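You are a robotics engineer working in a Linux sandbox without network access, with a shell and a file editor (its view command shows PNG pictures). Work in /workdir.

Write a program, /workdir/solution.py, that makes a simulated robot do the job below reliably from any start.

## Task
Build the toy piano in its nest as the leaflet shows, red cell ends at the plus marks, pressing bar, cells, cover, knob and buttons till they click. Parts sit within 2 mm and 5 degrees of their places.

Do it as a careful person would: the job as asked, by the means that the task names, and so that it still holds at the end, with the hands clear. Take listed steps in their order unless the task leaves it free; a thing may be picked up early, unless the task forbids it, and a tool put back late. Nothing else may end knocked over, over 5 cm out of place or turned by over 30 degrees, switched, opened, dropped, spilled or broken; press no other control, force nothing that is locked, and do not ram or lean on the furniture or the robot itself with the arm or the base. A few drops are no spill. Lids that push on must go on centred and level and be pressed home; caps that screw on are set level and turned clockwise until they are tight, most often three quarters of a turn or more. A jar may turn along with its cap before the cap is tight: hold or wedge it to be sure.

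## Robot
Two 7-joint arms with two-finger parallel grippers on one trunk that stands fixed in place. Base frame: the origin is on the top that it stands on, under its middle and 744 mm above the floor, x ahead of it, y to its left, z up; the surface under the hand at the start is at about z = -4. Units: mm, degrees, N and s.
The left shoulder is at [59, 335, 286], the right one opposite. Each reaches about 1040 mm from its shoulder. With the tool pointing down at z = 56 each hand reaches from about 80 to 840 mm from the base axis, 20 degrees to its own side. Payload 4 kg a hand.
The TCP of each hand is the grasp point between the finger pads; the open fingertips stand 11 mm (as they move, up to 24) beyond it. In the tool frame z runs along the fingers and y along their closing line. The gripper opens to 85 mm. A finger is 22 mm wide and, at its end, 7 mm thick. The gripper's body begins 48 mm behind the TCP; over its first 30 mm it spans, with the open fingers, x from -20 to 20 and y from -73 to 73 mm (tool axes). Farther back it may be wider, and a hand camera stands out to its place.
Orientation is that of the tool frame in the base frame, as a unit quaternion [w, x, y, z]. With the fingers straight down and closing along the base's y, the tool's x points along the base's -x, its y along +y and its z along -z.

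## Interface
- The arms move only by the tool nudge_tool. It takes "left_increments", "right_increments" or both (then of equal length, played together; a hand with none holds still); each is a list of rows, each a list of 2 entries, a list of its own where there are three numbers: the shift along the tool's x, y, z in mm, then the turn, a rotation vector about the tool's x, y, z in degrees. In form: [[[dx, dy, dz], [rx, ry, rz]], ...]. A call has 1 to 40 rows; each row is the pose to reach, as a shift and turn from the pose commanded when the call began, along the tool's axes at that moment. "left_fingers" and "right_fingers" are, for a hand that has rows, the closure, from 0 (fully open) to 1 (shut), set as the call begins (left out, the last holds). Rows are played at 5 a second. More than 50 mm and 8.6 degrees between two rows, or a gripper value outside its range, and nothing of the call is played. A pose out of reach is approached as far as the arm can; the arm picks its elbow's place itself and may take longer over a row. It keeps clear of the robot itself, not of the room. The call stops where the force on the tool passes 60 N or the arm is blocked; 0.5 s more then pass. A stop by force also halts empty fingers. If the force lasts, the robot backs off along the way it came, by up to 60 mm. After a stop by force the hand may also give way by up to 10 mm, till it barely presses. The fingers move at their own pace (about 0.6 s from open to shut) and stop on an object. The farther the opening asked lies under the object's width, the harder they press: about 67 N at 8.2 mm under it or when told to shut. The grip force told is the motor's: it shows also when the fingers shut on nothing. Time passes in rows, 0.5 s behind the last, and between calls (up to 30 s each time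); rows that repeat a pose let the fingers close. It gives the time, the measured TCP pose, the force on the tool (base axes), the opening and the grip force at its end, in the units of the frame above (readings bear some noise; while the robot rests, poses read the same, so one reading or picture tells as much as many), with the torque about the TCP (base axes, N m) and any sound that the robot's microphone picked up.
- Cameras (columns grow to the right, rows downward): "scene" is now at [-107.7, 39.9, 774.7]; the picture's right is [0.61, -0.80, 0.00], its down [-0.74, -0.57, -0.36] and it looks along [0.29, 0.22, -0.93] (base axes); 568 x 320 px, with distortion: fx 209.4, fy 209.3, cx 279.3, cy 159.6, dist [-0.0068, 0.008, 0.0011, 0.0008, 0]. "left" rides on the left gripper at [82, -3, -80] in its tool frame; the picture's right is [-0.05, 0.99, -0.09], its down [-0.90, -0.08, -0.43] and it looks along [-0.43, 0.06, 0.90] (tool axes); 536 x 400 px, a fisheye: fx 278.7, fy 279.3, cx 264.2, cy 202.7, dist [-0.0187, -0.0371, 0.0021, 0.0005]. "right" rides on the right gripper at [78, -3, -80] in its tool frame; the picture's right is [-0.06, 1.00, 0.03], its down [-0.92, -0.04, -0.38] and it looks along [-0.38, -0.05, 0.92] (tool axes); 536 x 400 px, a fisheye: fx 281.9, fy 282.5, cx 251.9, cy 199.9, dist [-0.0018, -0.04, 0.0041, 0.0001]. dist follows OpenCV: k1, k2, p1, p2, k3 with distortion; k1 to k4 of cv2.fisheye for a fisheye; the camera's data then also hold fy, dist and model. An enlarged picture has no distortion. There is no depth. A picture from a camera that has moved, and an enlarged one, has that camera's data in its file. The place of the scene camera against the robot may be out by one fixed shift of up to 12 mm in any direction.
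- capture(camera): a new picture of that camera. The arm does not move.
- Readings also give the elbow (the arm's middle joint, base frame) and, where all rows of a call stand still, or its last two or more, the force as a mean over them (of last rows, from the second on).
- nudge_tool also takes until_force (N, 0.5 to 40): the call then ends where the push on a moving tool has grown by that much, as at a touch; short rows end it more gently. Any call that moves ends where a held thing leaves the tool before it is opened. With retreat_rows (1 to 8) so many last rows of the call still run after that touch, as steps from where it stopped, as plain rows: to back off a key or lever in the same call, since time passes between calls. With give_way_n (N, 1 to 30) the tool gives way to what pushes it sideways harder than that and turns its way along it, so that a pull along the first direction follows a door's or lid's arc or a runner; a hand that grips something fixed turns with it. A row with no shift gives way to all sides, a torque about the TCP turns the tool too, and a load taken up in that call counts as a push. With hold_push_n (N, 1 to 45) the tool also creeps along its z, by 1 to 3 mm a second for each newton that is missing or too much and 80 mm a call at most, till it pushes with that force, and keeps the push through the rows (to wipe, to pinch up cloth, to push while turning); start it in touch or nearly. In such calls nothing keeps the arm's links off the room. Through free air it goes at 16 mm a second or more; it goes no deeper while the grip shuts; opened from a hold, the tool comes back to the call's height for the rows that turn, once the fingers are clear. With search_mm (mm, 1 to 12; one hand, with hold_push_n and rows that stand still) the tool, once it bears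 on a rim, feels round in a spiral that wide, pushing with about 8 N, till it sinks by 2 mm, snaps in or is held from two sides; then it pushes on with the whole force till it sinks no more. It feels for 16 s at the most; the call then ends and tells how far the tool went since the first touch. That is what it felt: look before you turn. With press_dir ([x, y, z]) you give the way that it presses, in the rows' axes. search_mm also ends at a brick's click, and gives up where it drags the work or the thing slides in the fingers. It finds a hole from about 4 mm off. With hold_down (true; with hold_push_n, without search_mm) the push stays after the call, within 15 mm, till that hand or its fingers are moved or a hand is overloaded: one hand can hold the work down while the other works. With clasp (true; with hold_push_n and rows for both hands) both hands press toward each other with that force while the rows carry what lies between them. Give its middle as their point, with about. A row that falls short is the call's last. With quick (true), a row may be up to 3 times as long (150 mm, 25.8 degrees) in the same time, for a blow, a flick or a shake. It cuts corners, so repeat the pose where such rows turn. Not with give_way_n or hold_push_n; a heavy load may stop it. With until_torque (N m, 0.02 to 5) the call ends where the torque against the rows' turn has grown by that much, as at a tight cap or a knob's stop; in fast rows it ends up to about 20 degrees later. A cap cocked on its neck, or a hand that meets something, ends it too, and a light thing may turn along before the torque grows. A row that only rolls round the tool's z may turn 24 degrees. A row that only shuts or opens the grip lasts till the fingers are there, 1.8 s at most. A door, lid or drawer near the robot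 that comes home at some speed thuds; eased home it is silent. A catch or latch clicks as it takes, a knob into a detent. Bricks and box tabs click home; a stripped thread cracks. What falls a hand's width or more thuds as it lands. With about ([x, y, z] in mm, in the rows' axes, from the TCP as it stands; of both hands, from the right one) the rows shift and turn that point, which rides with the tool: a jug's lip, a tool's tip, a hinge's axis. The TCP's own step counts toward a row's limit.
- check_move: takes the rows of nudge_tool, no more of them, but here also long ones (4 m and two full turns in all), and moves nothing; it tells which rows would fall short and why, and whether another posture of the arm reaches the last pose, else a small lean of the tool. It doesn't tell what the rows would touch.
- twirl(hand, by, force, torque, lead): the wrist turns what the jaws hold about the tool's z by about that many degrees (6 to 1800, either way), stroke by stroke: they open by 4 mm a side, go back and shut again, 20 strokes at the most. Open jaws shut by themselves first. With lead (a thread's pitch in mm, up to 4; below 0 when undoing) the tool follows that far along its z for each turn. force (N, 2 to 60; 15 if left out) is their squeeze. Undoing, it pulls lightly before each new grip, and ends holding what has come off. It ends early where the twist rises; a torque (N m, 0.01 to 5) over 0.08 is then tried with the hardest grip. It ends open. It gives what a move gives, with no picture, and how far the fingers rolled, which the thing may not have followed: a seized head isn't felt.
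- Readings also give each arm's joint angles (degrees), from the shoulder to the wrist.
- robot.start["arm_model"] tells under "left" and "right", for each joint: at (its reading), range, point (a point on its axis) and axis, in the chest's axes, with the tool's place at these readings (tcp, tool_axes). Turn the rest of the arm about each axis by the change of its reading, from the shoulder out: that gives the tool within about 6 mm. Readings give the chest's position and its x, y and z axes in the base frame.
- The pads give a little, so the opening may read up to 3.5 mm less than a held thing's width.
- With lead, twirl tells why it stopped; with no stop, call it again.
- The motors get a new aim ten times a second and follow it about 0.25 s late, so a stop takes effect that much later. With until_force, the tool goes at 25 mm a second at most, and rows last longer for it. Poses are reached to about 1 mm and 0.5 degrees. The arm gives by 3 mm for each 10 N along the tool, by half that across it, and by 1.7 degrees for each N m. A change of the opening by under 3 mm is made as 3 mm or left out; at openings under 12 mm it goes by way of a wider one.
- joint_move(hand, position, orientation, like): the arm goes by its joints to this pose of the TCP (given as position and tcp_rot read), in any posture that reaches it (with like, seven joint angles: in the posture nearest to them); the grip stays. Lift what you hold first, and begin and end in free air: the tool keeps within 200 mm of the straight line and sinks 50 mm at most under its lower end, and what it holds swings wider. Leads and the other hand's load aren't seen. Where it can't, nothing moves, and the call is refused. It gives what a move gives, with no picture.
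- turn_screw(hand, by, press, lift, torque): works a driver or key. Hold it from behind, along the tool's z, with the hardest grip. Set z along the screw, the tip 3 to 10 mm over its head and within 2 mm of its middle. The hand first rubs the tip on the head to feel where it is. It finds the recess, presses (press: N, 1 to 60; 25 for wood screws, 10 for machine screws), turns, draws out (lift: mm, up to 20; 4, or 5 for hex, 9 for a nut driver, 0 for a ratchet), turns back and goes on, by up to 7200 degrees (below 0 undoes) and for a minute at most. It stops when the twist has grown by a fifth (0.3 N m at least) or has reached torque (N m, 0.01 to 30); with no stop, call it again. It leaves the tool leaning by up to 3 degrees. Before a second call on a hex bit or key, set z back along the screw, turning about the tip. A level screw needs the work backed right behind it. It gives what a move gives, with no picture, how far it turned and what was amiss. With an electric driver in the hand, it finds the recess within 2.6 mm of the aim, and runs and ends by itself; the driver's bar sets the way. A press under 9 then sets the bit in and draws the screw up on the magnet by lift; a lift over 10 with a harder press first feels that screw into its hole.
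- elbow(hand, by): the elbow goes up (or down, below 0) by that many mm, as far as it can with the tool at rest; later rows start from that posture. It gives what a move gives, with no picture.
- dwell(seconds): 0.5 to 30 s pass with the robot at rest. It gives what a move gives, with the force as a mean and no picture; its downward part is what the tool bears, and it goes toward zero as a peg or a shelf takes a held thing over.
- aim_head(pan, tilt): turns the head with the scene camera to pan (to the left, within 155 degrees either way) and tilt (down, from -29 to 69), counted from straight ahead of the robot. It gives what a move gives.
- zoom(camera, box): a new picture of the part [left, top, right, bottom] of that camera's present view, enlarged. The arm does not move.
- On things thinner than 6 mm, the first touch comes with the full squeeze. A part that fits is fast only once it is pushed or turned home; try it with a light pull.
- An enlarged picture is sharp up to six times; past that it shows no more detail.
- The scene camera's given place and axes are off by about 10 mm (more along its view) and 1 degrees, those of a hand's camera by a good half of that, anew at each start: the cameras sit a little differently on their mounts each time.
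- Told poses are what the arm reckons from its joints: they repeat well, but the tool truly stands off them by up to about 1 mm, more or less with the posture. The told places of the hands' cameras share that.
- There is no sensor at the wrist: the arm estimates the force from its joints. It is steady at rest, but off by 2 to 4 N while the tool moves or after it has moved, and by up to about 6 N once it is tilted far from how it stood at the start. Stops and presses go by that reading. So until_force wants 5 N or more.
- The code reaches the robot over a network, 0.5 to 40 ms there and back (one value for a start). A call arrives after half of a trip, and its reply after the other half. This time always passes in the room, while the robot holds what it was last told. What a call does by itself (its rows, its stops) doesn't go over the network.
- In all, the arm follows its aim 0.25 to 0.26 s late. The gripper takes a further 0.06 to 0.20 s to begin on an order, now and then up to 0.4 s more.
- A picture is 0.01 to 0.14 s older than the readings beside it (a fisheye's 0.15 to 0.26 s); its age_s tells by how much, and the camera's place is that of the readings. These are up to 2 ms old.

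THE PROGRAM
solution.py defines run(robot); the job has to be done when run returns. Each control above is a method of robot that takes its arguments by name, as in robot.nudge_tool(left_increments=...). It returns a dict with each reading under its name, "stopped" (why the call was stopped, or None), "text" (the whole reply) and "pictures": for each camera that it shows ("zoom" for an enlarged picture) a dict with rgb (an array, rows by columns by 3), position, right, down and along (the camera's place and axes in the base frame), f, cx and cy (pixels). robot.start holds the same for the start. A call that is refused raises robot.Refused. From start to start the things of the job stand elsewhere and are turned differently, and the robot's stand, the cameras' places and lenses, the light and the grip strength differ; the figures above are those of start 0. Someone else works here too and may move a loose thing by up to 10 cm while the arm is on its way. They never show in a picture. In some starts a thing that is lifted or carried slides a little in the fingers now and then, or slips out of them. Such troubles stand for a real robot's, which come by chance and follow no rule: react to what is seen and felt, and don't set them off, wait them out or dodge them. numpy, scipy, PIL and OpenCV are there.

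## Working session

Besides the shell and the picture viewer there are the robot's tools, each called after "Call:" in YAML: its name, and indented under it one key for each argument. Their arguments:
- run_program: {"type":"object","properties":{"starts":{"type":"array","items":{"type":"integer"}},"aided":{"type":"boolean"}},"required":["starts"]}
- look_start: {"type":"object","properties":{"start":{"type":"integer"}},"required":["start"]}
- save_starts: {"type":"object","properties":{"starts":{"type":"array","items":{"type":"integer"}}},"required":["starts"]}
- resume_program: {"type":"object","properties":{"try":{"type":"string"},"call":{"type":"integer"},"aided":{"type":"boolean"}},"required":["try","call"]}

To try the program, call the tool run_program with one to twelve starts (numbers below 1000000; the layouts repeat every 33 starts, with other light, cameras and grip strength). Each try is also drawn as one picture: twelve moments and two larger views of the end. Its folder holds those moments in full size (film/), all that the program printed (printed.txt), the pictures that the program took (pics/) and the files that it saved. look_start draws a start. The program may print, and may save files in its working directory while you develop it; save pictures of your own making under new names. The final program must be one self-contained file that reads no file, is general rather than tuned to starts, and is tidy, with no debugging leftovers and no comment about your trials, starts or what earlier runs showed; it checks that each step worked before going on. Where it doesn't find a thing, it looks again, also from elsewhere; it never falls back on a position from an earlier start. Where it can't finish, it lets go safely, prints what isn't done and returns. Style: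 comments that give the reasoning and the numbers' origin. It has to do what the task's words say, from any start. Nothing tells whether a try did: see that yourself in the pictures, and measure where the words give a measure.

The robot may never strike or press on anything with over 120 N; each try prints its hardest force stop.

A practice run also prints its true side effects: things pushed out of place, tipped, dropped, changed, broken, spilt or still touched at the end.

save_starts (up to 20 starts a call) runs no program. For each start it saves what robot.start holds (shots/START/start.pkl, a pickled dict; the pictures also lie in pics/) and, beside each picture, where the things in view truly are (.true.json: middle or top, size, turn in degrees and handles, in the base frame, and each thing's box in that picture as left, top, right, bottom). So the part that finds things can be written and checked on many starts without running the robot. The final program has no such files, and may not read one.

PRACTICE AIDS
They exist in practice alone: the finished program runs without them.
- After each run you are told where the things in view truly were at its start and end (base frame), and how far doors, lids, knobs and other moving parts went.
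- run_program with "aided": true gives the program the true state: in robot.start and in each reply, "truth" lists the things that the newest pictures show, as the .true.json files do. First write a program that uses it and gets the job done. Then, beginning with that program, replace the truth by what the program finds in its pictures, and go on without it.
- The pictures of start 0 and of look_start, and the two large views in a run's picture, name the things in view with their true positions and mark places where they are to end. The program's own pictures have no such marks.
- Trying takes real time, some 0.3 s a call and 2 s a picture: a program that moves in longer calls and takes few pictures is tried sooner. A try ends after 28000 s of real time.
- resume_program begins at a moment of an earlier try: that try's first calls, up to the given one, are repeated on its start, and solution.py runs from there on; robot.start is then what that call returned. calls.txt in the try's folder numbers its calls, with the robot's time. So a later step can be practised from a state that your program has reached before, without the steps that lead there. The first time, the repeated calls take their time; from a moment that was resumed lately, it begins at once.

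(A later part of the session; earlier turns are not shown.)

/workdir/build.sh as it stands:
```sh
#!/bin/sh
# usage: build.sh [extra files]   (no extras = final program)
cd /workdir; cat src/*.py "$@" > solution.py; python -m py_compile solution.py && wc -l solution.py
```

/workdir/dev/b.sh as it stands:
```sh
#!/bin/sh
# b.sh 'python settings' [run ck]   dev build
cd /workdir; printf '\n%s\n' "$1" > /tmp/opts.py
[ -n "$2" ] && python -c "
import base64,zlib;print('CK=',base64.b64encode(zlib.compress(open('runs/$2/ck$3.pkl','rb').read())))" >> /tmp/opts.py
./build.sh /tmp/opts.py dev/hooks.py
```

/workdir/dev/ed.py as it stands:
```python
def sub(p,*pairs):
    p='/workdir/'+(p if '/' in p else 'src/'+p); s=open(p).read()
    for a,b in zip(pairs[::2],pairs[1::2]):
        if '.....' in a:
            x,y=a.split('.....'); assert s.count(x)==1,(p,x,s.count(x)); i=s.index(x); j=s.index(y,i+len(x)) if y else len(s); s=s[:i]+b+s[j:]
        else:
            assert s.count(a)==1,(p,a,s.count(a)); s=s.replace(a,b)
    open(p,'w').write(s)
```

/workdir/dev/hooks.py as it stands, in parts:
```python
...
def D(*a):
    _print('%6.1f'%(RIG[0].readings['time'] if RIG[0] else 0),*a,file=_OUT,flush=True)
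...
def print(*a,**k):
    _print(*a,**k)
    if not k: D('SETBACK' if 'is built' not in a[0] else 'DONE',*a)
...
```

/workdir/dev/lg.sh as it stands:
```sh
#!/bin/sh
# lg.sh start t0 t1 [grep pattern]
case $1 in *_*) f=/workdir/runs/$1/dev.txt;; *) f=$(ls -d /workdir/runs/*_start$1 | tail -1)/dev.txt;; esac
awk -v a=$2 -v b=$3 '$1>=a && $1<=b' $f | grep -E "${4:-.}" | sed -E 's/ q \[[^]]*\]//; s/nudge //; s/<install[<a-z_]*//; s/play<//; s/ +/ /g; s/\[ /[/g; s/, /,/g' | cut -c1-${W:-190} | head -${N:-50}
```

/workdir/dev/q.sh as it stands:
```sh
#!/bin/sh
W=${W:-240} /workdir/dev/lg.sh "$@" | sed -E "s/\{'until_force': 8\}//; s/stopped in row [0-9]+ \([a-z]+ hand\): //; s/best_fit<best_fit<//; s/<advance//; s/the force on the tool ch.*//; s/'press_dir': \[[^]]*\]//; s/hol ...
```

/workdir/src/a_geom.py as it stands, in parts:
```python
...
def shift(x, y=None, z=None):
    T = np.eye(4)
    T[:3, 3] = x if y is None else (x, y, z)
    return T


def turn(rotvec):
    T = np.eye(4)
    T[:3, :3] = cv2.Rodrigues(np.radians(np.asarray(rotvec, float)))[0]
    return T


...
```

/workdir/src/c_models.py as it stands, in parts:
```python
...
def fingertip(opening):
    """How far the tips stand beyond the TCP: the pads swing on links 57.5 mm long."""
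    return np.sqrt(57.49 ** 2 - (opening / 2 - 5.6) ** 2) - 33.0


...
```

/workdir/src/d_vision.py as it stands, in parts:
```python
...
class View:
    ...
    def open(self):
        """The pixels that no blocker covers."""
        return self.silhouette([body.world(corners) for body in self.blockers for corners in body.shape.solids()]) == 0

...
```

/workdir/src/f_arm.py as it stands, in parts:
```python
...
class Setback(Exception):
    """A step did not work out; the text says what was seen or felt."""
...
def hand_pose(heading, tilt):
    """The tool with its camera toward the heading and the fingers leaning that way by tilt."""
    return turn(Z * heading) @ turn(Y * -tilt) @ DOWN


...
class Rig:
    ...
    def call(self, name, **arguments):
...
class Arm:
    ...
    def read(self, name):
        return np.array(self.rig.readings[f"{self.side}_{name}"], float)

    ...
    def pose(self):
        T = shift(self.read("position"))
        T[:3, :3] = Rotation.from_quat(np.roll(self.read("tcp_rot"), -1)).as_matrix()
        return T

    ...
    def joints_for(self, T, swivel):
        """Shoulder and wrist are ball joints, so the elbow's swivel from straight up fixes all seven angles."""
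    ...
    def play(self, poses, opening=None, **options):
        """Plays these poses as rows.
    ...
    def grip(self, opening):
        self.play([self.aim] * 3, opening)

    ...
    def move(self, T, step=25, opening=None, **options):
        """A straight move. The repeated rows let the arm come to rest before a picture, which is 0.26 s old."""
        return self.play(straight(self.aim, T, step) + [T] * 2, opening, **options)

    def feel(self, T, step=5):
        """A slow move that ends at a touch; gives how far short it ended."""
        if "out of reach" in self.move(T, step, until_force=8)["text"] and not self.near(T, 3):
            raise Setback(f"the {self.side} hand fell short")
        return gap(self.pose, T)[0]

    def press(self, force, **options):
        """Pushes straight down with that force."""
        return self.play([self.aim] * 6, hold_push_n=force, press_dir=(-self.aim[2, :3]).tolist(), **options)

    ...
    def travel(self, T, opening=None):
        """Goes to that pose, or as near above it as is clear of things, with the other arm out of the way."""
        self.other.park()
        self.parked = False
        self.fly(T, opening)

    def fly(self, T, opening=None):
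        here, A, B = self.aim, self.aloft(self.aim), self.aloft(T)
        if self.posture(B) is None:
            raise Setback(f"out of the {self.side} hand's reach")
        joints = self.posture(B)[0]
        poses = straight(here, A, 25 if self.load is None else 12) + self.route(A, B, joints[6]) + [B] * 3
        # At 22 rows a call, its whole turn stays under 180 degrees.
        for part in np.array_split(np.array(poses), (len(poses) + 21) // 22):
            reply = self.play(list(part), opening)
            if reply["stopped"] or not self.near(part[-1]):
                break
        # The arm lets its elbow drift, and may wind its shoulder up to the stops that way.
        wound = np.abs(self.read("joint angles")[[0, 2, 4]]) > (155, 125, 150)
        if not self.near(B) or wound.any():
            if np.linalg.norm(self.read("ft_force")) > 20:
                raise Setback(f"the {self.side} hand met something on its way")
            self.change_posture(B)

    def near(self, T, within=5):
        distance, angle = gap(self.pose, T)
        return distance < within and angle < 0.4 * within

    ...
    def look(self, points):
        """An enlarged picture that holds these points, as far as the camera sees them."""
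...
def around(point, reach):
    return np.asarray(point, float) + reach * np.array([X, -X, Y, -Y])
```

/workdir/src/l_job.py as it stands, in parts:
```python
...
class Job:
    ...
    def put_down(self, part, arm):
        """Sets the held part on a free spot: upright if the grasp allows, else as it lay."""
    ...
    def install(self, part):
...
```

```bash
cd /workdir && grep -E " c3(5[0-9]|6[0-9]|7[0-9]|8[0-9]) [a-z]+ r |SETB|REFUSED|PLAN speaker" runs/018_start15/dev.txt | grep -E "fly|SETB|PLAN" | sed -E "s/ F \[[^]]*\] o [0-9.]+ [0-9.]+//; s/ +/ /g" | cut -c1-150; grep -hE -B3 " joint [lr] " runs/018_start{10,25,29,9}/dev.txt | grep -E "fly<" | grep -v change_post | sed -E "s/ F \[[^]]*\] o [0-9.]+ [0-9.]+//; s/ +/ /g" | cut -c1-150
```

```text
 390.7 SETBACK teal key: the fingers closed to 0.0 mm with 62 N on a part 8.3 mm wide
 624.5 c361 nudge r fly<travel<look_from 18 p [393.8, -635.0, 211.8] q [92, -51, 95, 95, 51, 83, -31] 
 628.6 c362 nudge r fly<travel<look_from 18 p [499.4, -402.6, 124.3] q [125, -67, 89, 104, 68, 85, 32] 
 628.6 PLAN speaker [ 498.48 -347.3 5.99] tilt 0 right Grip [0 0] 39.6 0 10 5 
 633.1 c364 nudge r fly<travel<take 15 p [497.2, -347.8, 75.0] q [127, -64, 99, 118, 77, 64, -47] 
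 643.8 c370 nudge r fly<travel<insert 18 p [547.2, -195.2, 90.6] q [153, -63, 103, 102, 72, 68, -61] 
 646.5 c371 nudge r fly<travel<insert 17 p [542.8, -32.7, 91.2] q [175, -76, 91, 87, 82, 87, -79] {'right hand out of reach, approached as far as the 
 648.2 c372 nudge r move<change_posture<fly 5 p [544.2, -34.2, 152.4] q [175, -69, 91, 83, 75, 89, -76] 
 648.2 SETBACK speaker: joint_move was refused: it found no way there; nothing moved
 652.7 c373 nudge r fly<travel<set_aside 18 p [333.6, -26.0, 90.1] q [174, -78, 81, 120, 79, 82, -25] 
 654.2 c374 nudge r move<change_posture<fly 5 p [332.9, -26.4, 151.1] q [173, -72, 75, 116, 71, 86, -22] 
 661.6 c375 joint r fly<travel<set_aside 0 p [334.8, -27.1, 149.9] q [42, 21, -1, 114, -12, 39, 57] 
 663.2 c376 nudge r move<change_posture<fly 5 p [334.6, -26.4, 91.1] q [40, 28, -3, 119, -13, 27, 59] 
 678.5 c383 nudge r fly<park<travel 15 p [466.3, -489.6, 204.6] q [-7, 22, 23, 101, -15, 56, 60] 
 682.8 c384 nudge r fly<park<travel 15 p [139.1, -782.7, 310.1] q [-50, 25, 47, 81, -18, 82, 65] 
 690.9 PLAN speaker [337.58 -23.8 2.53] tilt 5 left Grip [0 0] 39.6 0 0 0 
 732.0 SETBACK cell 1: the fingers met something beside it
 890.0 SETBACK cell 3: the fingers met something beside it
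 186.8 c84 nudge r fly<travel<insert 13 p [459.9, 209.1, 122.0] q [61, 61, 24, 42, -20, 80, 37] 
 190.4 c86 joint r fly<travel<insert 0 p [282.8, 227.0, 187.9] q [68, 45, -1, 61, 0, 74, 14] 
 205.0 c91 nudge r fly<travel<insert 13 p [375.2, 386.1, 123.5] q [65, 59, 14, 52, -40, 51, 59] 
 208.5 c93 joint r fly<travel<insert 0 p [202.9, 364.8, 188.8] q [73, 43, 1, 74, -22, 38, 41] 
 694.3 c383 nudge l fly<travel<set_aside 20 p [390.3, 139.5, 103.2] q [20, 35, -14, 102, 7, 57, -7] 
 698.8 c385 joint l fly<travel<set_aside 0 p [176.5, -78.3, 144.5] q [70, 40, -2, 84, -3, 76, -10] 
 74.6 c30 nudge r fly<park<travel 17 p [424.3, -409.9, 291.5] q [95, -12, 98, 108, 15, 62, -15] 
 78.3 c31 nudge r fly<park<travel 16 p [140.4, -782.8, 309.5] q [65, -27, 128, 81, 21, 82, -17] 
 86.9 c33 joint r fly<park<travel 0 p [140.0, -783.3, 369.7] q [-78, 20, 3, 70, -1, 90, 1] 
 260.0 c122 nudge l fly<travel<look_from 20 p [84.7, 525.6, 99.5] q [-105, 39, -20, 117, 4, 64, 0] 
 264.5 c123 nudge l fly<travel<look_from 19 p [12.5, 510.8, 98.5] q [-175, 45, -42, 129, -2, 48, 137] 
 268.6 c125 joint l fly<travel<look_from 0 p [13.0, 511.2, 159.0] q [-145, 27, 1, 128, -26, 67, 165] 
```

```bash
cd /workdir && cat > /tmp/t.py <<'EOF'
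import re,glob,numpy as np
for d in sorted(glob.glob('runs/018_*')):
    v=[]
    for l in open(d+'/dev.txt'):
        m=re.search(r' c\d+ nudge ([lr]) fly.* q \[(.*?)\]',l)
        if m:
            q=np.radians([int(x) for x in m.group(2).split(',')]); v.append(abs(np.sin(q[1])*np.sin(q[2])))
    v=np.array(v); print(d,len(v),[(t,int((v>t).sum())) for t in (.3,.4,.5,.6,.7,.8)])
EOF
python3 /tmp/t.py; grep -l "elbow" runs/*/calls.txt | head -3; grep -E " c[0-9]+ [a-z]+ r fly" runs/018_start15/dev.txt | awk '$1<630' | tail -12 | sed -E "s/ F \[[^]]*\] o [0-9.]+ [0-9.]+//; s/ +/ /g" | cut -c1-150; ls runs/018_start15/ck* | tr '\n' ' ' | sed 's/runs.018_start15.//g'
```

```text
runs/018_start10 129 [(0.3, 52), (0.4, 33), (0.5, 21), (0.6, 10), (0.7, 1), (0.8, 0)]
runs/018_start13 154 [(0.3, 78), (0.4, 58), (0.5, 46), (0.6, 34), (0.7, 21), (0.8, 10)]
runs/018_start15 160 [(0.3, 62), (0.4, 39), (0.5, 26), (0.6, 16), (0.7, 13), (0.8, 8)]
runs/018_start25 174 [(0.3, 47), (0.4, 27), (0.5, 17), (0.6, 8), (0.7, 3), (0.8, 3)]
runs/018_start29 195 [(0.3, 69), (0.4, 43), (0.5, 29), (0.6, 15), (0.7, 5), (0.8, 3)]
runs/018_start30 167 [(0.3, 48), (0.4, 22), (0.5, 9), (0.6, 0), (0.7, 0), (0.8, 0)]
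runs/018_start6 157 [(0.3, 57), (0.4, 40), (0.5, 23), (0.6, 13), (0.7, 5), (0.8, 0)]
runs/018_start9 171 [(0.3, 66), (0.4, 47), (0.5, 26), (0.6, 14), (0.7, 7), (0.8, 3)]
 186.0 c78 nudge r fly<travel<take 9 p [524.3, 174.9, 71.8] q [52, 66, 14, 40, -14, 76, 40] 
 197.4 c85 nudge r fly<travel<insert 13 p [462.8, 194.0, 126.9] q [57, 58, 15, 46, -13, 78, 36] 
 200.6 c86 nudge r fly<travel<insert 13 p [282.7, 208.8, 130.5] q [75, 46, 15, 71, -12, 64, 23] 
 218.3 c103 nudge r fly<travel<look_from 14 p [261.5, 317.4, 123.5] q [64, 57, -7, 51, -9, 68, 76] 
 223.4 c105 nudge r fly<travel<take 17 p [231.8, 328.9, 98.3] q [78, 62, 19, 45, -27, 76, -34] 
 227.4 c106 nudge r fly<travel<take 17 p [207.0, 337.9, 74.6] q [86, 68, 36, 39, -38, 82, -133] 
 239.7 c112 nudge r fly<travel<insert 20 p [346.9, 301.6, 90.3] q [73, 67, 29, 35, -27, 82, -65] 
 257.2 c129 nudge r fly<park<travel 17 p [593.2, -225.7, 169.9] q [34, 43, 42, 78, -29, 70, -51] 
 262.0 c130 nudge r fly<park<travel 17 p [292.4, -617.9, 263.3] q [2, 19, 70, 104, -19, 70, -50] 
 266.3 c131 nudge r fly<park<travel 16 p [140.5, -783.2, 309.3] q [60, -32, 116, 81, 28, 85, -96] 
 624.5 c361 nudge r fly<travel<look_from 18 p [393.8, -635.0, 211.8] q [92, -51, 95, 95, 51, 83, -31] 
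 628.6 c362 nudge r fly<travel<look_from 18 p [499.4, -402.6, 124.3] q [125, -67, 89, 104, 68, 85, 32] 
ck102.pkl ck128.pkl ck158.pkl ck184.pkl ck211.pkl ck221.pkl ck249.pkl ck278.pkl ck307.pkl ck335.pkl ck358.pkl ck382.pkl ck408.pkl ck417.pkl ck434.pkl ck458.pkl ck46.pkl ck484.pkl ck494.pkl ck511.pkl ck533.pkl ck560.pkl ck586.pkl ck609.pkl ck631.pkl ck72.pkl 
```

```bash
cd /workdir && cat > /tmp/e.py <<'EOF'
exec(open('/workdir/dev/ed.py').read())
sub('f_arm.py','''            if reply["stopped"] or not self.near(part[-1]):
                break
        # The arm lets its elbow drift, and may wind its shoulder up to the stops that way.
''','''            if reply["stopped"] or not self.near(part[-1]):
                break
            self.raise_elbow()
''','''    def near(self, T, within=5):''','''    def raise_elbow(self):
        """The arm lets its elbow drift aside, and would wind its shoulder up to the stops that way."""
        highest = self.shoulder[2] + self.upper * np.cos(np.radians(self.joints_for(self.pose, 0)[1]))
        sunk = highest - self.read("elbow")[2]
        if sunk > 30:
            with suppress(Setback):
                self.rig.call("elbow", hand=self.side, by=float(sunk))

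    def near(self, T, within=5):''')
EOF
python3 /tmp/e.py; sed -n 1,40p dev/hooks.py | cut -c1-260; dev/b.sh 'UPTO=6' 018_start15 128
```

```text
# ======== dev hooks ========
import pickle as _pk, time as _tm, traceback as _tb, sys as _sys
np.set_printoptions(suppress=True,linewidth=200,precision=2)
LOG=[]; _memo={}; _keep=[]; _OUT=open('dev.txt','w'); RIG=[None]; NV=[0]
def D(*a):
    _print('%6.1f'%(RIG[0].readings['time'] if RIG[0] else 0),*a,file=_OUT,flush=True)
def _conv(o):
    if isinstance(o,(Shape,View)):
        if o.__dict__.get('_rec',(0,))[0]!=id(o):
            d={k:v for k,v in o.__dict__.items() if k!='_rec'}
            if isinstance(o,View):
                d={k:v for k,v in d.items() if k in('rgb','f','centre','size','pose','blockers','n','who','time')}; d['rgb']=cv2.imencode('.png',o.rgb)[1].tobytes()
            o._rec=(id(o),{'__c':type(o).__name__,**_conv(d)})
        return o._rec[1]
    if isinstance(o,Body): return {'__c':'Body',**_conv(o.__dict__)}
    if isinstance(o,dict): return {k:_conv(v) for k,v in o.items()}
    if isinstance(o,(list,tuple)): return [_conv(v) for v in o]
    if isinstance(o,np.ndarray): return o.copy()
    return o
Shape.__getstate__=lambda s:{k:v for k,v in s.__dict__.items() if k!='_rec'}
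def _who(n=2):
    f=_sys._getframe(n); out=[]
    while f and len(out)<3:
        if not f.f_code.co_name.startswith(('<','_')): out.append(f.f_code.co_name)
        f=f.f_back
    return '<'.join(out)
_look=Arm.look
def _look2(self,*a,**k):
    v=_look(self,*a,**k); v.n=NV[0]; NV[0]+=1; v.who=self.side+' '+_who(); v.time=self.rig.readings['time']; LOG.append(('view',_conv(v),self.rig.readings.get('truth'))); D(' view',v.n,v.who); return v
Arm.look=_look2
_fit=fit
def fit(body,views,doubt,others=(),search=None,**k):
    r=_fit(body,views,doubt,others,search,**k); E=inv(body.pose)@r.pose
    if _who().startswith(('pinned_down','marks_found')) or 'fallen' in _who() or (_who().startswith('best_fit') and len(body.shape.rows)==len(STRIP.shape.rows)): return r
    LOG.append(('fit',_conv(dict(body=body,views=views,doubt=doubt,others=list(others),search=search,**k)),_conv(r),_who()))
    D('  fit#%d'%(len(LOG)-1),_who(),[getattr(v,'n',-1) for v in views],'sc %.2f n %d'%(r.score,r.count),'d',E[:3,3],rotvec(E),'s %.3f'%r.scale); return r
_bf=best_fit
def best_fit(kind,body,views,doubt,others=(),**k):
    r=_bf(kind,body,views,doubt,others,**k); E=inv(body.pose)@r.pose
2601 solution.py
```

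Call:
resume_program:
  try: "018_start15"
  call: 128
  aided: true

```text
start 15: the program ran to its end; ended at 383 s after 86 calls; force stops 0; side effects: none; picture: runs/019_start15/film.png
truly, at the start (base frame, mm): contact board middle [474.0, 182.0, 11.0], turned 82.0 degrees; dome strip middle [525.0, 175.0, 12.0], turned -98.0 degrees; red piano key middle [195.0, 359.0, 3.0], turned -161.0 degrees; orange piano key middle [393.0, 614.0, 7.0], turned -98.0 degrees; yellow piano key middle [357.0, 547.0, 7.0], turned -97.0 degrees; green piano key middle [479.0, 403.0, 7.0], turned 50.0 degrees; teal piano key middle [491.0, 557.0, 7.0], turned -131.0 degrees; blue piano key middle [447.0, 502.0, 7.0], turned 93.0 degrees; purple piano key middle [416.0, 736.0, 3.0], turned 98.0 degrees; pink piano key middle [247.0, 733.0, 3.0], turned 110.0 degrees; large speaker middle [499.0, -348.0, 3.0], turned 139.0 degrees; key bar middle [583.0, 159.0, 14.0], turned 78.0 degrees; dry cell middle [469.0, -2.0, 10.0], turned -130.0 degrees; dry cell middle [408.0, -136.0, 10.0], turned -117.0 degrees; dry cell middle [354.0, -245.0, 9.0], turned -111.0 degrees; piano cover middle [197.0, -79.0, 20.0], turned -96.0 degrees
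truly, at the end (base frame, mm): contact board middle [283.0, 209.0, 10.0], turned 82.0 degrees; dome strip middle [283.0, 209.0, 17.0], turned -98.0 degrees; red piano key middle [326.0, 305.0, 28.0], turned -98.0 degrees; orange piano key middle [322.0, 277.0, 28.0], turned -98.0 degrees; yellow piano key middle [318.0, 248.0, 28.0], turned -98.0 degrees; green piano key middle [314.0, 220.0, 28.0], turned -98.0 degrees; teal piano key middle [491.0, 557.0, 7.0], turned -131.0 degrees; blue piano key middle [447.0, 502.0, 7.0], turned 93.0 degrees; purple piano key middle [416.0, 736.0, 3.0], turned 98.0 degrees; pink piano key middle [247.0, 733.0, 3.0], turned 110.0 degrees; large speaker middle [499.0, -348.0, 3.0], turned 139.0 degrees; key bar middle [583.0, 159.0, 14.0], turned 78.0 degrees; dry cell middle [469.0, -2.0, 10.0], turned -130.0 degrees; dry cell middle [408.0, -136.0, 10.0], turned -117.0 degrees; dry cell middle [354.0, -245.0, 9.0], turned -111.0 degrees; piano cover middle [197.0, -79.0, 20.0], turned -96.0 degrees
The piano is built.
```

```bash
cd /workdir && grep -E " c[0-9]+ [a-z]+ [lr] (fly|raise)" runs/019_start15/dev.txt | sed -E "s/ F \[[^]]*\] o [0-9.]+ [0-9.]+//; s/ +/ /g" | cut -c1-250 | head -30
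```

```text
 256.4 c129 nudge r fly<park<travel 17 p [592.7, -226.9, 169.6] q [33, 43, 42, 79, -29, 70, -51] 
 260.4 c130 nudge r fly<park<travel 17 p [293.4, -616.9, 266.9] q [3, 19, 71, 104, -19, 71, -50] 
 264.5 c131 nudge r fly<park<travel 16 p [139.9, -782.4, 309.2] q [60, -31, 118, 82, 27, 84, -95] 
 268.6 c132 nudge l fly<travel<look_from 17 p [250.2, 703.1, 209.1] q [-45, 19, 31, 106, -21, 56, -4] 
 272.4 c133 nudge l fly<travel<look_from 16 p [315.4, 621.2, 128.8] q [-59, 21, 1, 122, -26, 32, 81] 
 276.1 c135 nudge l fly<travel<take 9 p [415.9, 610.9, 74.8] q [-30, 36, 11, 105, -9, 38, 54] 
 286.6 c141 nudge l fly<travel<insert 15 p [427.3, 445.6, 91.6] q [-8, 28, 12, 116, -9, 36, 34] 
 290.1 c142 nudge l fly<travel<insert 15 p [343.1, 272.5, 90.5] q [20, 20, 12, 133, -9, 27, 6] 
 306.7 c159 nudge l fly<travel<look_from 14 p [279.1, 553.5, 129.0] q [-52, 13, 7, 135, -32, 28, 87] 
 310.6 c161 nudge l fly<travel<take 9 p [380.3, 544.5, 74.2] q [-21, 31, 17, 118, -15, 32, 55] 
 320.7 c167 nudge l fly<travel<insert 14 p [396.9, 399.2, 91.9] q [3, 25, 19, 124, -14, 32, 34] 
 323.9 c168 nudge l fly<travel<insert 13 p [340.3, 244.3, 90.3] q [31, 21, 18, 132, -14, 28, 6] 
 339.9 c185 nudge l fly<travel<look_from 13 p [450.3, 290.0, 109.0] q [42, 37, 48, 108, -25, 54, -56] 
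 341.6 c186 elbow l fly<travel<look_from 0 p [450.3, 290.0, 109.2] q [25, 32, 22, 108, -7, 49, -74] 
 344.7 c187 nudge l fly<travel<look_from 13 p [532.5, 350.1, 129.2] q [26, 46, 41, 84, -18, 70, -124] 
 348.4 c189 nudge l fly<travel<take 9 p [461.0, 417.8, 74.0] q [12, 35, 34, 114, -30, 39, -100] 
 358.7 c195 nudge l fly<travel<insert 15 p [422.9, 315.2, 90.6] q [16, 27, 18, 120, -15, 35, -65] 
 362.2 c196 nudge l fly<travel<insert 15 p [334.6, 215.9, 89.7] q [18, 21, -6, 131, 4, 27, -18] 
 379.3 c213 nudge l fly<park<build 13 p [382.3, 545.2, 208.5] q [-22, 17, 16, 106, -6, 57, -8] 
 383.2 c214 nudge l fly<park<build 13 p [139.8, 784.1, 311.3] q [-58, 22, 33, 80, -12, 80, -3] 
```

```bash
cd /workdir && cat > /tmp/e.py <<'EOF'
exec(open('/workdir/dev/ed.py').read())
sub('f_arm.py','''            self.raise_elbow()
''','''            # The arm lets its elbow drift aside, and may wind its shoulder up to the stops that way.
            if 40 < abs(self.read("joint angles")[2]) < 90:
                with suppress(Setback):
                    self.rig.call("elbow", hand=self.side, by=200)
''','''    def raise_elbow(self):.....    def near(''','')
EOF
python3 /tmp/e.py; dev/b.sh 'UPTO=5' 018_start15 128
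```

```text
2596 solution.py
```

Call:
resume_program:
  try: "018_start15"
  call: 128
  aided: true

```text
start 15: the program ran to its end; ended at 352 s after 62 calls; force stops 0; side effects: none; picture: runs/020_start15/film.png
truly, at the start (base frame, mm): contact board middle [474.0, 182.0, 11.0], turned 82.0 degrees; dome strip middle [525.0, 175.0, 12.0], turned -98.0 degrees; red piano key middle [195.0, 359.0, 3.0], turned -161.0 degrees; orange piano key middle [393.0, 614.0, 7.0], turned -98.0 degrees; yellow piano key middle [357.0, 547.0, 7.0], turned -97.0 degrees; green piano key middle [479.0, 403.0, 7.0], turned 50.0 degrees; teal piano key middle [491.0, 557.0, 7.0], turned -131.0 degrees; blue piano key middle [447.0, 502.0, 7.0], turned 93.0 degrees; purple piano key middle [416.0, 736.0, 3.0], turned 98.0 degrees; pink piano key middle [247.0, 733.0, 3.0], turned 110.0 degrees; large speaker middle [499.0, -348.0, 3.0], turned 139.0 degrees; key bar middle [583.0, 159.0, 14.0], turned 78.0 degrees; dry cell middle [469.0, -2.0, 10.0], turned -130.0 degrees; dry cell middle [408.0, -136.0, 10.0], turned -117.0 degrees; dry cell middle [354.0, -245.0, 9.0], turned -111.0 degrees; piano cover middle [197.0, -79.0, 20.0], turned -96.0 degrees
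truly, at the end (base frame, mm): contact board middle [283.0, 209.0, 10.0], turned 82.0 degrees; dome strip middle [283.0, 209.0, 17.0], turned -98.0 degrees; red piano key middle [326.0, 305.0, 28.0], turned -98.0 degrees; orange piano key middle [322.0, 277.0, 28.0], turned -98.0 degrees; yellow piano key middle [318.0, 248.0, 28.0], turned -98.0 degrees; green piano key middle [479.0, 403.0, 7.0], turned 50.0 degrees; teal piano key middle [491.0, 557.0, 7.0], turned -131.0 degrees; blue piano key middle [447.0, 502.0, 7.0], turned 93.0 degrees; purple piano key middle [416.0, 736.0, 3.0], turned 98.0 degrees; pink piano key middle [247.0, 733.0, 3.0], turned 110.0 degrees; large speaker middle [499.0, -348.0, 3.0], turned 139.0 degrees; key bar middle [583.0, 159.0, 14.0], turned 78.0 degrees; dry cell middle [469.0, -2.0, 10.0], turned -130.0 degrees; dry cell middle [408.0, -136.0, 10.0], turned -117.0 degrees; dry cell middle [354.0, -245.0, 9.0], turned -111.0 degrees; piano cover middle [197.0, -79.0, 20.0], turned -96.0 degrees
The piano is built.
```

```bash
cd /workdir && grep -E " c[0-9]+ [a-z]+ [lr] (fly|raise)|REF" runs/020_start15/dev.txt | sed -E "s/ F \[[^]]*\] o [0-9.]+ [0-9.]+//; s/ +/ /g" | cut -c1-250 | head -12
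```

```text
 257.2 c129 nudge r fly<park<travel 17 p [592.9, -225.9, 169.4] q [34, 43, 42, 79, -29, 70, -51] 
 264.1 c131 nudge r fly<park<travel 17 p [293.0, -616.7, 265.9] q [-27, 11, 29, 103, -6, 67, -66] 
 267.8 c132 nudge r fly<park<travel 16 p [138.9, -782.7, 309.9] q [-53, 24, 42, 81, -16, 81, -58] 
 273.3 c134 nudge l fly<travel<look_from 17 p [249.6, 703.3, 209.0] q [-45, 19, 31, 106, -21, 55, -4] 
 277.0 c135 nudge l fly<travel<look_from 16 p [315.4, 620.7, 129.1] q [-58, 21, 1, 122, -26, 32, 80] 
 280.9 c137 nudge l fly<travel<take 9 p [415.2, 610.9, 74.8] q [-30, 36, 11, 105, -9, 39, 54] 
 291.4 c143 nudge l fly<travel<insert 15 p [426.1, 445.2, 91.1] q [-9, 28, 11, 116, -9, 36, 35] 
 294.9 c144 nudge l fly<travel<insert 15 p [343.6, 272.6, 91.2] q [20, 20, 11, 133, -8, 28, 6] 
 311.6 c161 nudge l fly<travel<look_from 14 p [279.6, 553.8, 128.9] q [-54, 13, 5, 135, -32, 27, 86] 
 315.6 c163 nudge l fly<travel<take 9 p [379.5, 543.6, 74.6] q [-22, 30, 16, 118, -15, 32, 55] 
 325.9 c169 nudge l fly<travel<insert 14 p [397.7, 399.4, 91.3] q [0, 25, 16, 123, -13, 33, 32] 
 329.0 c170 nudge l fly<travel<insert 13 p [339.7, 244.3, 90.2] q [30, 21, 17, 132, -13, 29, 5] 
```

```bash
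cd /workdir && sed -n 2,5p runs/020_start15/dev.txt | cut -c1-300; sed -n '/_call=/,/Rig.call=/p' dev/hooks.py | cut -c1-400
```

```text
 252.3 TRY ck128 orange key 
 257.2    c129 nudge r fly<park<travel 17  p [592.9, -225.9, 169.4] F [0.8, -0.5, -0.3] o 70.1 0.0 q [34, 43, 42, 79, -29, 70, -51]  
 259.3    c130 elbow r park<travel<look_from 0  p [593.4, -225.9, 169.8] F [0.7, -0.1, -0.4] o 70.1 0.0 q [13, 38, 4, 78, -3, 64, -71]  {'right hand out of reach, approached as far as the arm can': 'row 1'}
 264.1    c131 nudge r fly<park<travel 17  p [293.0, -616.7, 265.9] F [1.1, -0.5, -2.4] o 70.1 0.1 q [-27, 11, 29, 103, -6, 67, -66]  
_call=Rig.call
def _call2(self,name,**a):
    RIG[0]=self
    try: r=_call(self,name,**a)
    except Setback as e: D('REFUSED',e); raise
    self.n=getattr(self,'n',0)+1
    if name in('nudge_tool','joint_move','elbow'):
        h=a.get('hand') or ('left' if 'left_increments' in a else 'right')
        extra={k:v for k,v in r.items() if 'joints allow' not in k and 'stops so far' not in k and not k.startswith(('left_','right_','chest','head')) and k not in('text','time','pictures','truth','stopped')}
        D('   c%d'%self.n,name[:5],h[0],_who(3),len(a.get(h+'_increments',[])),{k:np.round(v,2).tolist() for k,v in a.items() if not k.endswith(('increments','fingers')) and name=='nudge_tool'} or '','p',r[h+'_position'],'F',r[h+'_ft_force'],'o',r[h+'_opening'],r[h+'_grip_force'],'q',np.round(r[h+'_joint angles']).astype(int).tolist(),('STOP '+str(r['stopped'])) if r['stopped'] else '',extra or ''
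    return r
Rig.call=_call2
```

```bash
cd /workdir && cat > /tmp/o.txt <<'EOF'
UPTO=1
def resumed(job):
    _ins=Job.insert
    def once(self,part,arm):
        Job.insert=_ins; home,part.home=part.home,None; self.put_down(part,arm); part.home=home; raise Setback('put on the table on purpose')
    Job.insert=once
    job.install(job.parts[0])
EOF
dev/b.sh "$(cat /tmp/o.txt)" 018_start30 $(grep -m1 -oE "TRY ck[0-9]+" runs/018_start30/dev.txt | tr -dc 0-9); grep -m1 TRY runs/018_start30/dev.txt runs/017_start32/dev.txt
```

```text
2602 solution.py
runs/018_start30/dev.txt: 124.0 TRY ck47 contact board 
runs/017_start32/dev.txt: 122.3 TRY ck46 contact board 
```

Call:
resume_program:
  try: "018_start30"
  call: 47
  aided: true

```text
start 30: the program ran to its end; ended at 779 s after 266 calls; force stops 0; side effects: none; picture: runs/021_start30/film.png
truly, at the start (base frame, mm): contact board middle [470.0, 140.0, 11.0], turned 76.0 degrees; dome strip middle [519.0, 137.0, 12.0], turned -97.0 degrees; red piano key middle [341.0, 510.0, 7.0], turned 21.0 degrees; orange piano key middle [370.0, 349.0, 7.0], turned 98.0 degrees; yellow piano key middle [506.0, 360.0, 7.0], turned 101.0 degrees; green piano key middle [457.0, 431.0, 7.0], turned 149.0 degrees; teal piano key middle [544.0, 671.0, 3.0], turned -64.0 degrees; blue piano key middle [734.0, 372.0, 3.0], turned -114.0 degrees; purple piano key middle [372.0, 434.0, 7.0], turned -83.0 degrees; pink piano key middle [202.0, 350.0, 3.0], turned -179.0 degrees; large speaker middle [583.0, -174.0, 3.0], turned -117.0 degrees; key bar middle [575.0, 121.0, 14.0], turned 87.0 degrees; dry cell middle [436.0, -26.0, 3.0], turned 60.0 degrees; dry cell middle [389.0, -176.0, 13.0],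 turned 99.0 degrees; dry cell middle [358.0, -297.0, 3.0], turned 102.0 degrees; piano cover middle [196.0, -132.0, 19.0], turned -76.0 degrees
truly, at the end (base frame, mm): contact board middle [316.0, -100.0, -3.0], turned -89.0 degrees; dome strip middle [519.0, 137.0, 12.0], turned -97.0 degrees; red piano key middle [341.0, 510.0, 7.0], turned 21.0 degrees; orange piano key middle [370.0, 349.0, 7.0], turned 98.0 degrees; yellow piano key middle [506.0, 360.0, 7.0], turned 101.0 degrees; green piano key middle [457.0, 431.0, 7.0], turned 149.0 degrees; teal piano key middle [544.0, 671.0, 3.0], turned -64.0 degrees; blue piano key middle [734.0, 372.0, 3.0], turned -114.0 degrees; purple piano key middle [372.0, 434.0, 7.0], turned -83.0 degrees; pink piano key middle [202.0, 350.0, 3.0], turned -179.0 degrees; large speaker middle [583.0, -174.0, 3.0], turned -117.0 degrees; key bar middle [575.0, 121.0, 14.0], turned 87.0 degrees; dry cell middle [436.0, -26.0, 3.0], turned 60.0 degrees; dry cell middle [389.0, -176.0, 13.0], turned 99.0 degrees; dry cell middle [358.0, -297.0, 3.0], turned 102.0 degrees; piano cover middle [196.0, -132.0, 19.0], turned -76.0 degrees
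contact board: put on the table on purpose
contact board: the fingers met something beside it
contact board: the fingers met something beside it
contact board: the fingers met something beside it
contact board: the fingers met something beside it
contact board: the fingers met something beside it
contact board: the fingers met something beside it
contact board: the fingers met something beside it
contact board: the fingers closed to 17.3 mm with 0 N on a part 20.8 mm wide
contact board: the fingers met something beside it
contact board: the fingers met something beside it
contact board: the fingers met something beside it
contact board: the fingers met something beside it
contact board: the fingers met something beside it
contact board: the fingers closed to 18.0 mm with 0 N on a part 20.8 mm wide
contact board: the fingers met something beside it
<run_path>.Lost: the contact board could not be fitted
```

```bash
cd /workdir && N=60 dev/q.sh 021_start30 0 900 "TRY|PLAN|SETB|FALL|STOP|close_on|joint" | cut -c1-170
```

```text
 124.0 TRY ck47 contact board 
 129.8 PLAN contact board [469.54 140.83 11.06] tilt 0 left Grip [14 0] 22 0 10 104 
 142.2 c56 l grip<close_on<take 3 p [472.2,151.9,33.7] F [1.7,1.2,1.8] o 20.7 26.6 
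 155.5 c60 l move<feel<set_aside 11  p [309.8,-111.7,22.2] F [0.8,0.2,-0.2] o 20.7 25.9 STOP 
 158.2 SETBACK contact board: put on the table on purpose
 160.6 TRY ck64 contact board astray
 172.8 FALLEN #10 contact board [4,3,2] sc 0.92 n 1474 [309.77 -99.91 -2.64] up [-0. -0. 1.] cpu 4 [([310.0,-100.0,-3.0],0)]
 172.8 PLAN contact board [309.77 -99.91 -2.64] tilt 0 right Grip [14 0] 22 0 10 81 
 201.8 SETBACK contact board: the fingers met something beside it
 204.6 TRY ck81 contact board astray
 221.7 FALLEN #18 contact board [8,7,6] sc 0.97 n 1474 [310.07 -100.03 -2.28] up [-0. -0. 1.] cpu 4 [([310.0,-100.0,-3.0],0)]
 221.7 PLAN contact board [310.07 -100.03 -2.28] tilt 0 right Grip [-14 0] 22 0 10 83 
 244.0 SETBACK contact board: the fingers met something beside it
 246.8 TRY ck98 contact board astray
 263.2 FALLEN #26 contact board [12,11,10] sc 0.96 n 1474 [310.09 -99.95 -2.42] up [-0. -0.05 1. ] cpu 4 [([310.0,-100.0,-3.0],0)]
 263.2 PLAN contact board [310.09 -99.95 -2.42] tilt 3 left Grip [42 0] 22 0 10 128 
 289.9 SETBACK contact board: the fingers met something beside it
 292.7 TRY ck116 contact board astray
 303.1 FALLEN #34 contact board [16,15,14] sc 0.94 n 1551 [309.93 -99.9 -2.65] up [-0. 0.01 1. ] cpu 4 [([310.0,-100.0,-3.0],0)]
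 303.1 PLAN contact board [309.93 -99.9 -2.65] tilt 1 left Grip [-42 0] 22 0 10 130 
 318.1 SETBACK contact board: the fingers met something beside it
 320.5 TRY ck129 contact board astray
 330.9 FALLEN #42 contact board [20,19,18] sc 0.94 n 1474 [309.83 -99.97 -2.19] up [-0. -0.01 1. ] cpu 4 [([310.0,-100.0,-3.0],0)]
 330.9 PLAN contact board [309.83 -99.97 -2.19] tilt 1 left Grip [-14 0] 22 0 20 184 
 353.7 SETBACK contact board: the fingers met something beside it
 356.6 TRY ck144 contact board astray
 374.2 FALLEN #50 contact board [24,23,22] sc 0.93 n 1551 [309.8 -99.87 -2.82] up [-0. 0.01 1. ] cpu 4 [([310.0,-100.0,-3.0],0)]
 374.2 PLAN contact board [309.8 -99.87 -2.82] tilt 0 right Grip [14 0] 22 0 20 201 
 402.3 SETBACK contact board: the fingers met something beside it
 405.1 TRY ck162 contact board astray
 415.3 FALLEN #58 contact board [28,27,26] sc 0.96 n 1474 [310.11 -100.01 -2.36] up [-0. -0.05 1. ] cpu 5 [([310.0,-100.0,-3.0],0)]
 415.3 PLAN contact board [310.11 -100.01 -2.36] tilt 3 right Grip [42 0] 22 0 20 235 
 431.7 c173 r move<feel<take 5  p [308.5,-62.6,23.3] F [-0.1,-1.4,0.6] o 28.9 0.0 STOP 
 431.7 SETBACK contact board: the fingers met something beside it
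 434.1 TRY ck175 contact board astray
 444.3 FALLEN #66 contact board [32,31,30] sc 0.96 n 1474 [310.09 -99.95 -2.88] up [-0. -0.05 1. ] cpu 5 [([310.0,-100.0,-3.0],0)]
 444.3 PLAN contact board [310.09 -99.95 -2.88] tilt 3 left Pinch [-28. 0. 0.8] 22 90 0 135 
 474.5 c189 l move<feel<take 7  p [308.5,-126.7,21.2] F [0.8,1.7,3.6] o 29.2 0.7 STOP 
 477.1 c191 l grip<close_on<take 3 p [308.8,-128.0,21.4] F [0.2,3.1,7.7] o 17.3 0.0 
 477.1 SETBACK contact board: the fingers closed to 17.3 mm with 0 N on a part 20.8 mm wide
 480.1 TRY ck193 contact board astray
 490.5 FALLEN #74 contact board [36,35,34] sc 0.92 n 1551 [312.28 -100.65 -2.84] up [-0. -0. 1.] cpu 4 [([312.0,-100.0,-3.0],0)]
 490.5 PLAN contact board [312.28 -100.65 -2.84] tilt 0 left Grip [14 0] 22 0 20 217 
 506.1 SETBACK contact board: the fingers met something beside it
 508.9 TRY ck206 contact board astray
 519.5 FALLEN #82 contact board [40,39,38] sc 0.93 n 1474 [312.42 -100.72 -2.65] up [-0. 0. 1.] cpu 5 [([312.0,-100.0,-3.0],0)]
 519.5 PLAN contact board [312.42 -100.72 -2.65] tilt 0 right Grip [42 0] 22 0 10 224 
 548.1 SETBACK contact board: the fingers met something beside it
 551.0 TRY ck223 contact board astray
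 568.0 FALLEN #90 contact board [44,43,42] sc 0.97 n 1551 [312.62 -100.8 -2.25] up [-0. 0. 1.] cpu 4 [([312.0,-100.0,-3.0],0)]
 568.0 PLAN contact board [312.62 -100.8 -2.25] tilt 0 right Grip [-14 0] 22 0 20 236 
 591.4 c238 r move<feel<take 5  p [311.4,-84.7,23.0] F [0.2,0.4,1.8] o 28.6 0.1 STOP 
 591.4 SETBACK contact board: the fingers met something beside it
 593.8 TRY ck240 contact board astray
 611.1 FALLEN #98 contact board [48,47,46] sc 0.97 n 1474 [312.67 -100.75 -2.44] up [-0. -0.05 1. ] cpu 4 [([312.0,-100.0,-3.0],0)]
 611.1 PLAN contact board [312.67 -100.75 -2.44] tilt 3 left Grip [-14 0] 22 0 10 285 
 642.4 SETBACK contact board: the fingers met something beside it
 645.2 TRY ck259 contact board astray
 662.9 FALLEN #106 contact board [52,51,50] sc 0.92 n 1474 [312.32 -100.64 -2.93] up [-0. -0.02 1. ] cpu 4 [([312.0,-100.0,-3.0],0)]
 662.9 PLAN contact board [312.32 -100.64 -2.93] tilt 1 right Grip [42 0] 22 0 10 309 
```

```bash
cd /workdir && cat > /tmp/o.txt <<'EOF'
def resumed(job):
    part=job.parts[0]; arm=job.arms[1]
    def where():
        v=arm.look(around(part.body.middle,150)); t=[t for t in job.rig.readings['truth'] if 'board' in t['name']][0]; return t
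    arm.travel(shift(part.body.middle+Z*60)@hand_pose(-90,0),30)
    for tilt,roll,F,hold,sq in [(0,0,12,0,3.5),(0,0,25,0,3.5),(0,0,40,0,3.5),(0,0,20,1,3.5),(0,0,5,1,3.5),(20,0,12,0,3.5),(20,0,30,0,3.5),(40,0,20,0,3.5),(0,1,20,0,3.5),(0,-1,20,0,3.5),(0,0,25,0,1.5),(0,0,25,0,20),(10,0,25,0,1.5)]:
      try:
        t=where(); yaw=-90+(t['yaw']+180)%180-90
        T=shift(*t['centre'][:2],job.room.table)@hand_pose(yaw,tilt)@turn(X*roll)@shift(min(tilt,10),0,-fingertip(22))
        arm.move(shift(Z*40)@T,25,28); arm.feel(shift(Z*6)@T); arm.feel(shift(Z*-4)@T,2); arm.press(F); z0=arm.pose[2,3]; tq=arm.read('torque')
        if hold: arm.play([arm.aim]*6,20.8-sq,hold_push_n=F,press_dir=(-arm.aim[2,:3]).tolist())
        else: arm.grip(20.8-sq)
        a=(arm.opening,float(arm.read('grip_force')),float(arm.read('ft_force')[2]),arm.pose[2,3]-z0)
        arm.move(shift(Z*30)@arm.aim,5); b=(arm.opening,float(arm.read('grip_force'))); u=where()
        D('EXP',(tilt,roll,F,hold,sq),np.round(a,1),b,tq,t['centre'],u['centre'],u['tilt'])
        if arm.holding: arm.feel(shift(Z*-3)@T,3)
        arm.grip(28); arm.move(shift(Z*40)@T)
      except Setback as e: D('EXP',e)
EOF
dev/b.sh "$(cat /tmp/o.txt)" 021_start30 81
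```

```text
2613 solution.py
```

Call:
resume_program:
  try: "021_start30"
  call: 81
  aided: true

```text
start 30: the program ran to its end; ended at 390 s after 134 calls; force stops 3, the hardest at 60 N; side effects: none; picture: runs/022_start30/film.png
truly, at the start (base frame, mm): contact board middle [470.0, 140.0, 11.0], turned 76.0 degrees; dome strip middle [519.0, 137.0, 12.0], turned -97.0 degrees; red piano key middle [341.0, 510.0, 7.0], turned 21.0 degrees; orange piano key middle [370.0, 349.0, 7.0], turned 98.0 degrees; yellow piano key middle [506.0, 360.0, 7.0], turned 101.0 degrees; green piano key middle [457.0, 431.0, 7.0], turned 149.0 degrees; teal piano key middle [544.0, 671.0, 3.0], turned -64.0 degrees; blue piano key middle [734.0, 372.0, 3.0], turned -114.0 degrees; purple piano key middle [372.0, 434.0, 7.0], turned -83.0 degrees; pink piano key middle [202.0, 350.0, 3.0], turned -179.0 degrees; large speaker middle [583.0, -174.0, 3.0], turned -117.0 degrees; key bar middle [575.0, 121.0, 14.0], turned 87.0 degrees; dry cell middle [436.0, -26.0, 3.0], turned 60.0 degrees; dry cell middle [389.0, -176.0, 13.0], turned 99.0 degrees; dry cell middle [358.0, -297.0, 3.0], turned 102.0 degrees; piano cover middle [196.0, -132.0, 19.0], turned -76.0 degrees
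truly, at the end (base frame, mm): contact board middle [326.0, -101.0, -3.0], turned -91.0 degrees; dome strip middle [519.0, 137.0, 12.0], turned -97.0 degrees; red piano key middle [341.0, 510.0, 7.0], turned 21.0 degrees; orange piano key middle [370.0, 349.0, 7.0], turned 98.0 degrees; yellow piano key middle [506.0, 360.0, 7.0], turned 101.0 degrees; green piano key middle [457.0, 431.0, 7.0], turned 149.0 degrees; teal piano key middle [544.0, 671.0, 3.0], turned -64.0 degrees; blue piano key middle [734.0, 372.0, 3.0], turned -114.0 degrees; purple piano key middle [372.0, 434.0, 7.0], turned -83.0 degrees; pink piano key middle [202.0, 350.0, 3.0], turned -179.0 degrees; large speaker middle [583.0, -174.0, 3.0], turned -117.0 degrees; key bar middle [575.0, 121.0, 14.0], turned 87.0 degrees; dry cell middle [436.0, -26.0, 3.0], turned 60.0 degrees; dry cell middle [389.0, -176.0, 13.0], turned 99.0 degrees; dry cell middle [358.0, -297.0, 3.0], turned 102.0 degrees; piano cover middle [196.0, -132.0, 19.0], turned -76.0 degrees
```

```bash
cd /workdir && grep -E "EXP|Error" runs/022_start30/dev.txt | sed -E 's/ +/ /g' | cut -c1-200
```

```text
 216.4 EXP (0, 0, 12, 0, 3.5) [15.3 1.5 15.6 1.5] (18.0, 0.3) [-0.02 0.18 0.02] [310.0, -100.0, -3.0] [312.0, -99.0, -3.0] 0
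 228.8 EXP (0, 0, 25, 0, 3.5) [16. 0.2 2.5 2.1] (16.0, 0.0) [0.06 0.31 0.01] [312.0, -99.0, -3.0] [315.0, -99.0, -3.0] 0
 241.4 EXP (0, 0, 40, 0, 3.5) [18.4 19.2 42.4 0.8] (16.3, 0.3) [-0.11 0.34 0.13] [315.0, -99.0, -3.0] [317.0, -99.0, -3.0] 0
 254.2 EXP (0, 0, 20, 1, 3.5) [15.3 0.2 6.1 2.1] (18.0, 0.1) [-0.16 0.2 0.05] [317.0, -99.0, -3.0] [319.0, -99.0, -3.0] 0
 268.4 EXP (0, 0, 5, 1, 3.5) [16.7 0.1 5. 1.6] (16.7, 0.0) [-0.04 0.04 0.14] [319.0, -99.0, -3.0] [320.0, -99.0, -3.0] 0
 282.2 EXP (20, 0, 12, 0, 3.5) [20.4 22.6 14.5 0.2] (20.4, 22.2) [0.07 0.2 0.07] [320.0, -99.0, -3.0] [320.0, -100.0, 23.0] 1
 298.7 EXP (20, 0, 30, 0, 3.5) [20.7 22.8 30.6 0.4] (20.7, 22.1) [0.03 0.28 0.12] [320.0, -99.0, -3.0] [320.0, -99.0, 15.0] 0
 315.1 EXP (40, 0, 20, 0, 3.5) [20.7 25. 21. 0.6] (20.7, 23.9) [0.06 0.16 0.24] [320.0, -100.0, -3.0] [320.0, -101.0, 20.0] 0
 331.3 EXP (0, 1, 20, 0, 3.5) [17.7 14.7 21.4 1.2] (16.0, 0.0) [0.1 0.37 0.12] [320.0, -101.0, -3.0] [321.0, -101.0, -3.0] 0
 343.5 EXP (0, -1, 20, 0, 3.5) [16.3 5. 22.8 1.6] (16.0, 0.1) [-0.03 -0.02 0.12] [321.0, -101.0, -3.0] [323.0, -101.0, -3.0] 0
 356.2 EXP (0, 0, 25, 0, 1.5) [18.4 0.4 3.9 1.5] (18.4, 0.1) [-0.31 -0.12 0.1 ] [323.0, -101.0, -3.0] [325.0, -101.0, -3.0] 0
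 373.2 EXP (0, 0, 25, 0, 20) [ 0. 46. 28.6 1.1] (0.0, 0.0) [-0.22 0.23 0.02] [325.0, -101.0, -3.0] [326.0, -101.0, -3.0] 0
 387.2 EXP (10, 0, 25, 0, 1.5) [29.2 5.5 23.1 -0.4] (28.6, 0.1) [0.28 0.04 0.14] [326.0, -101.0, -3.0] [326.0, -101.0, -3.0] 0
```

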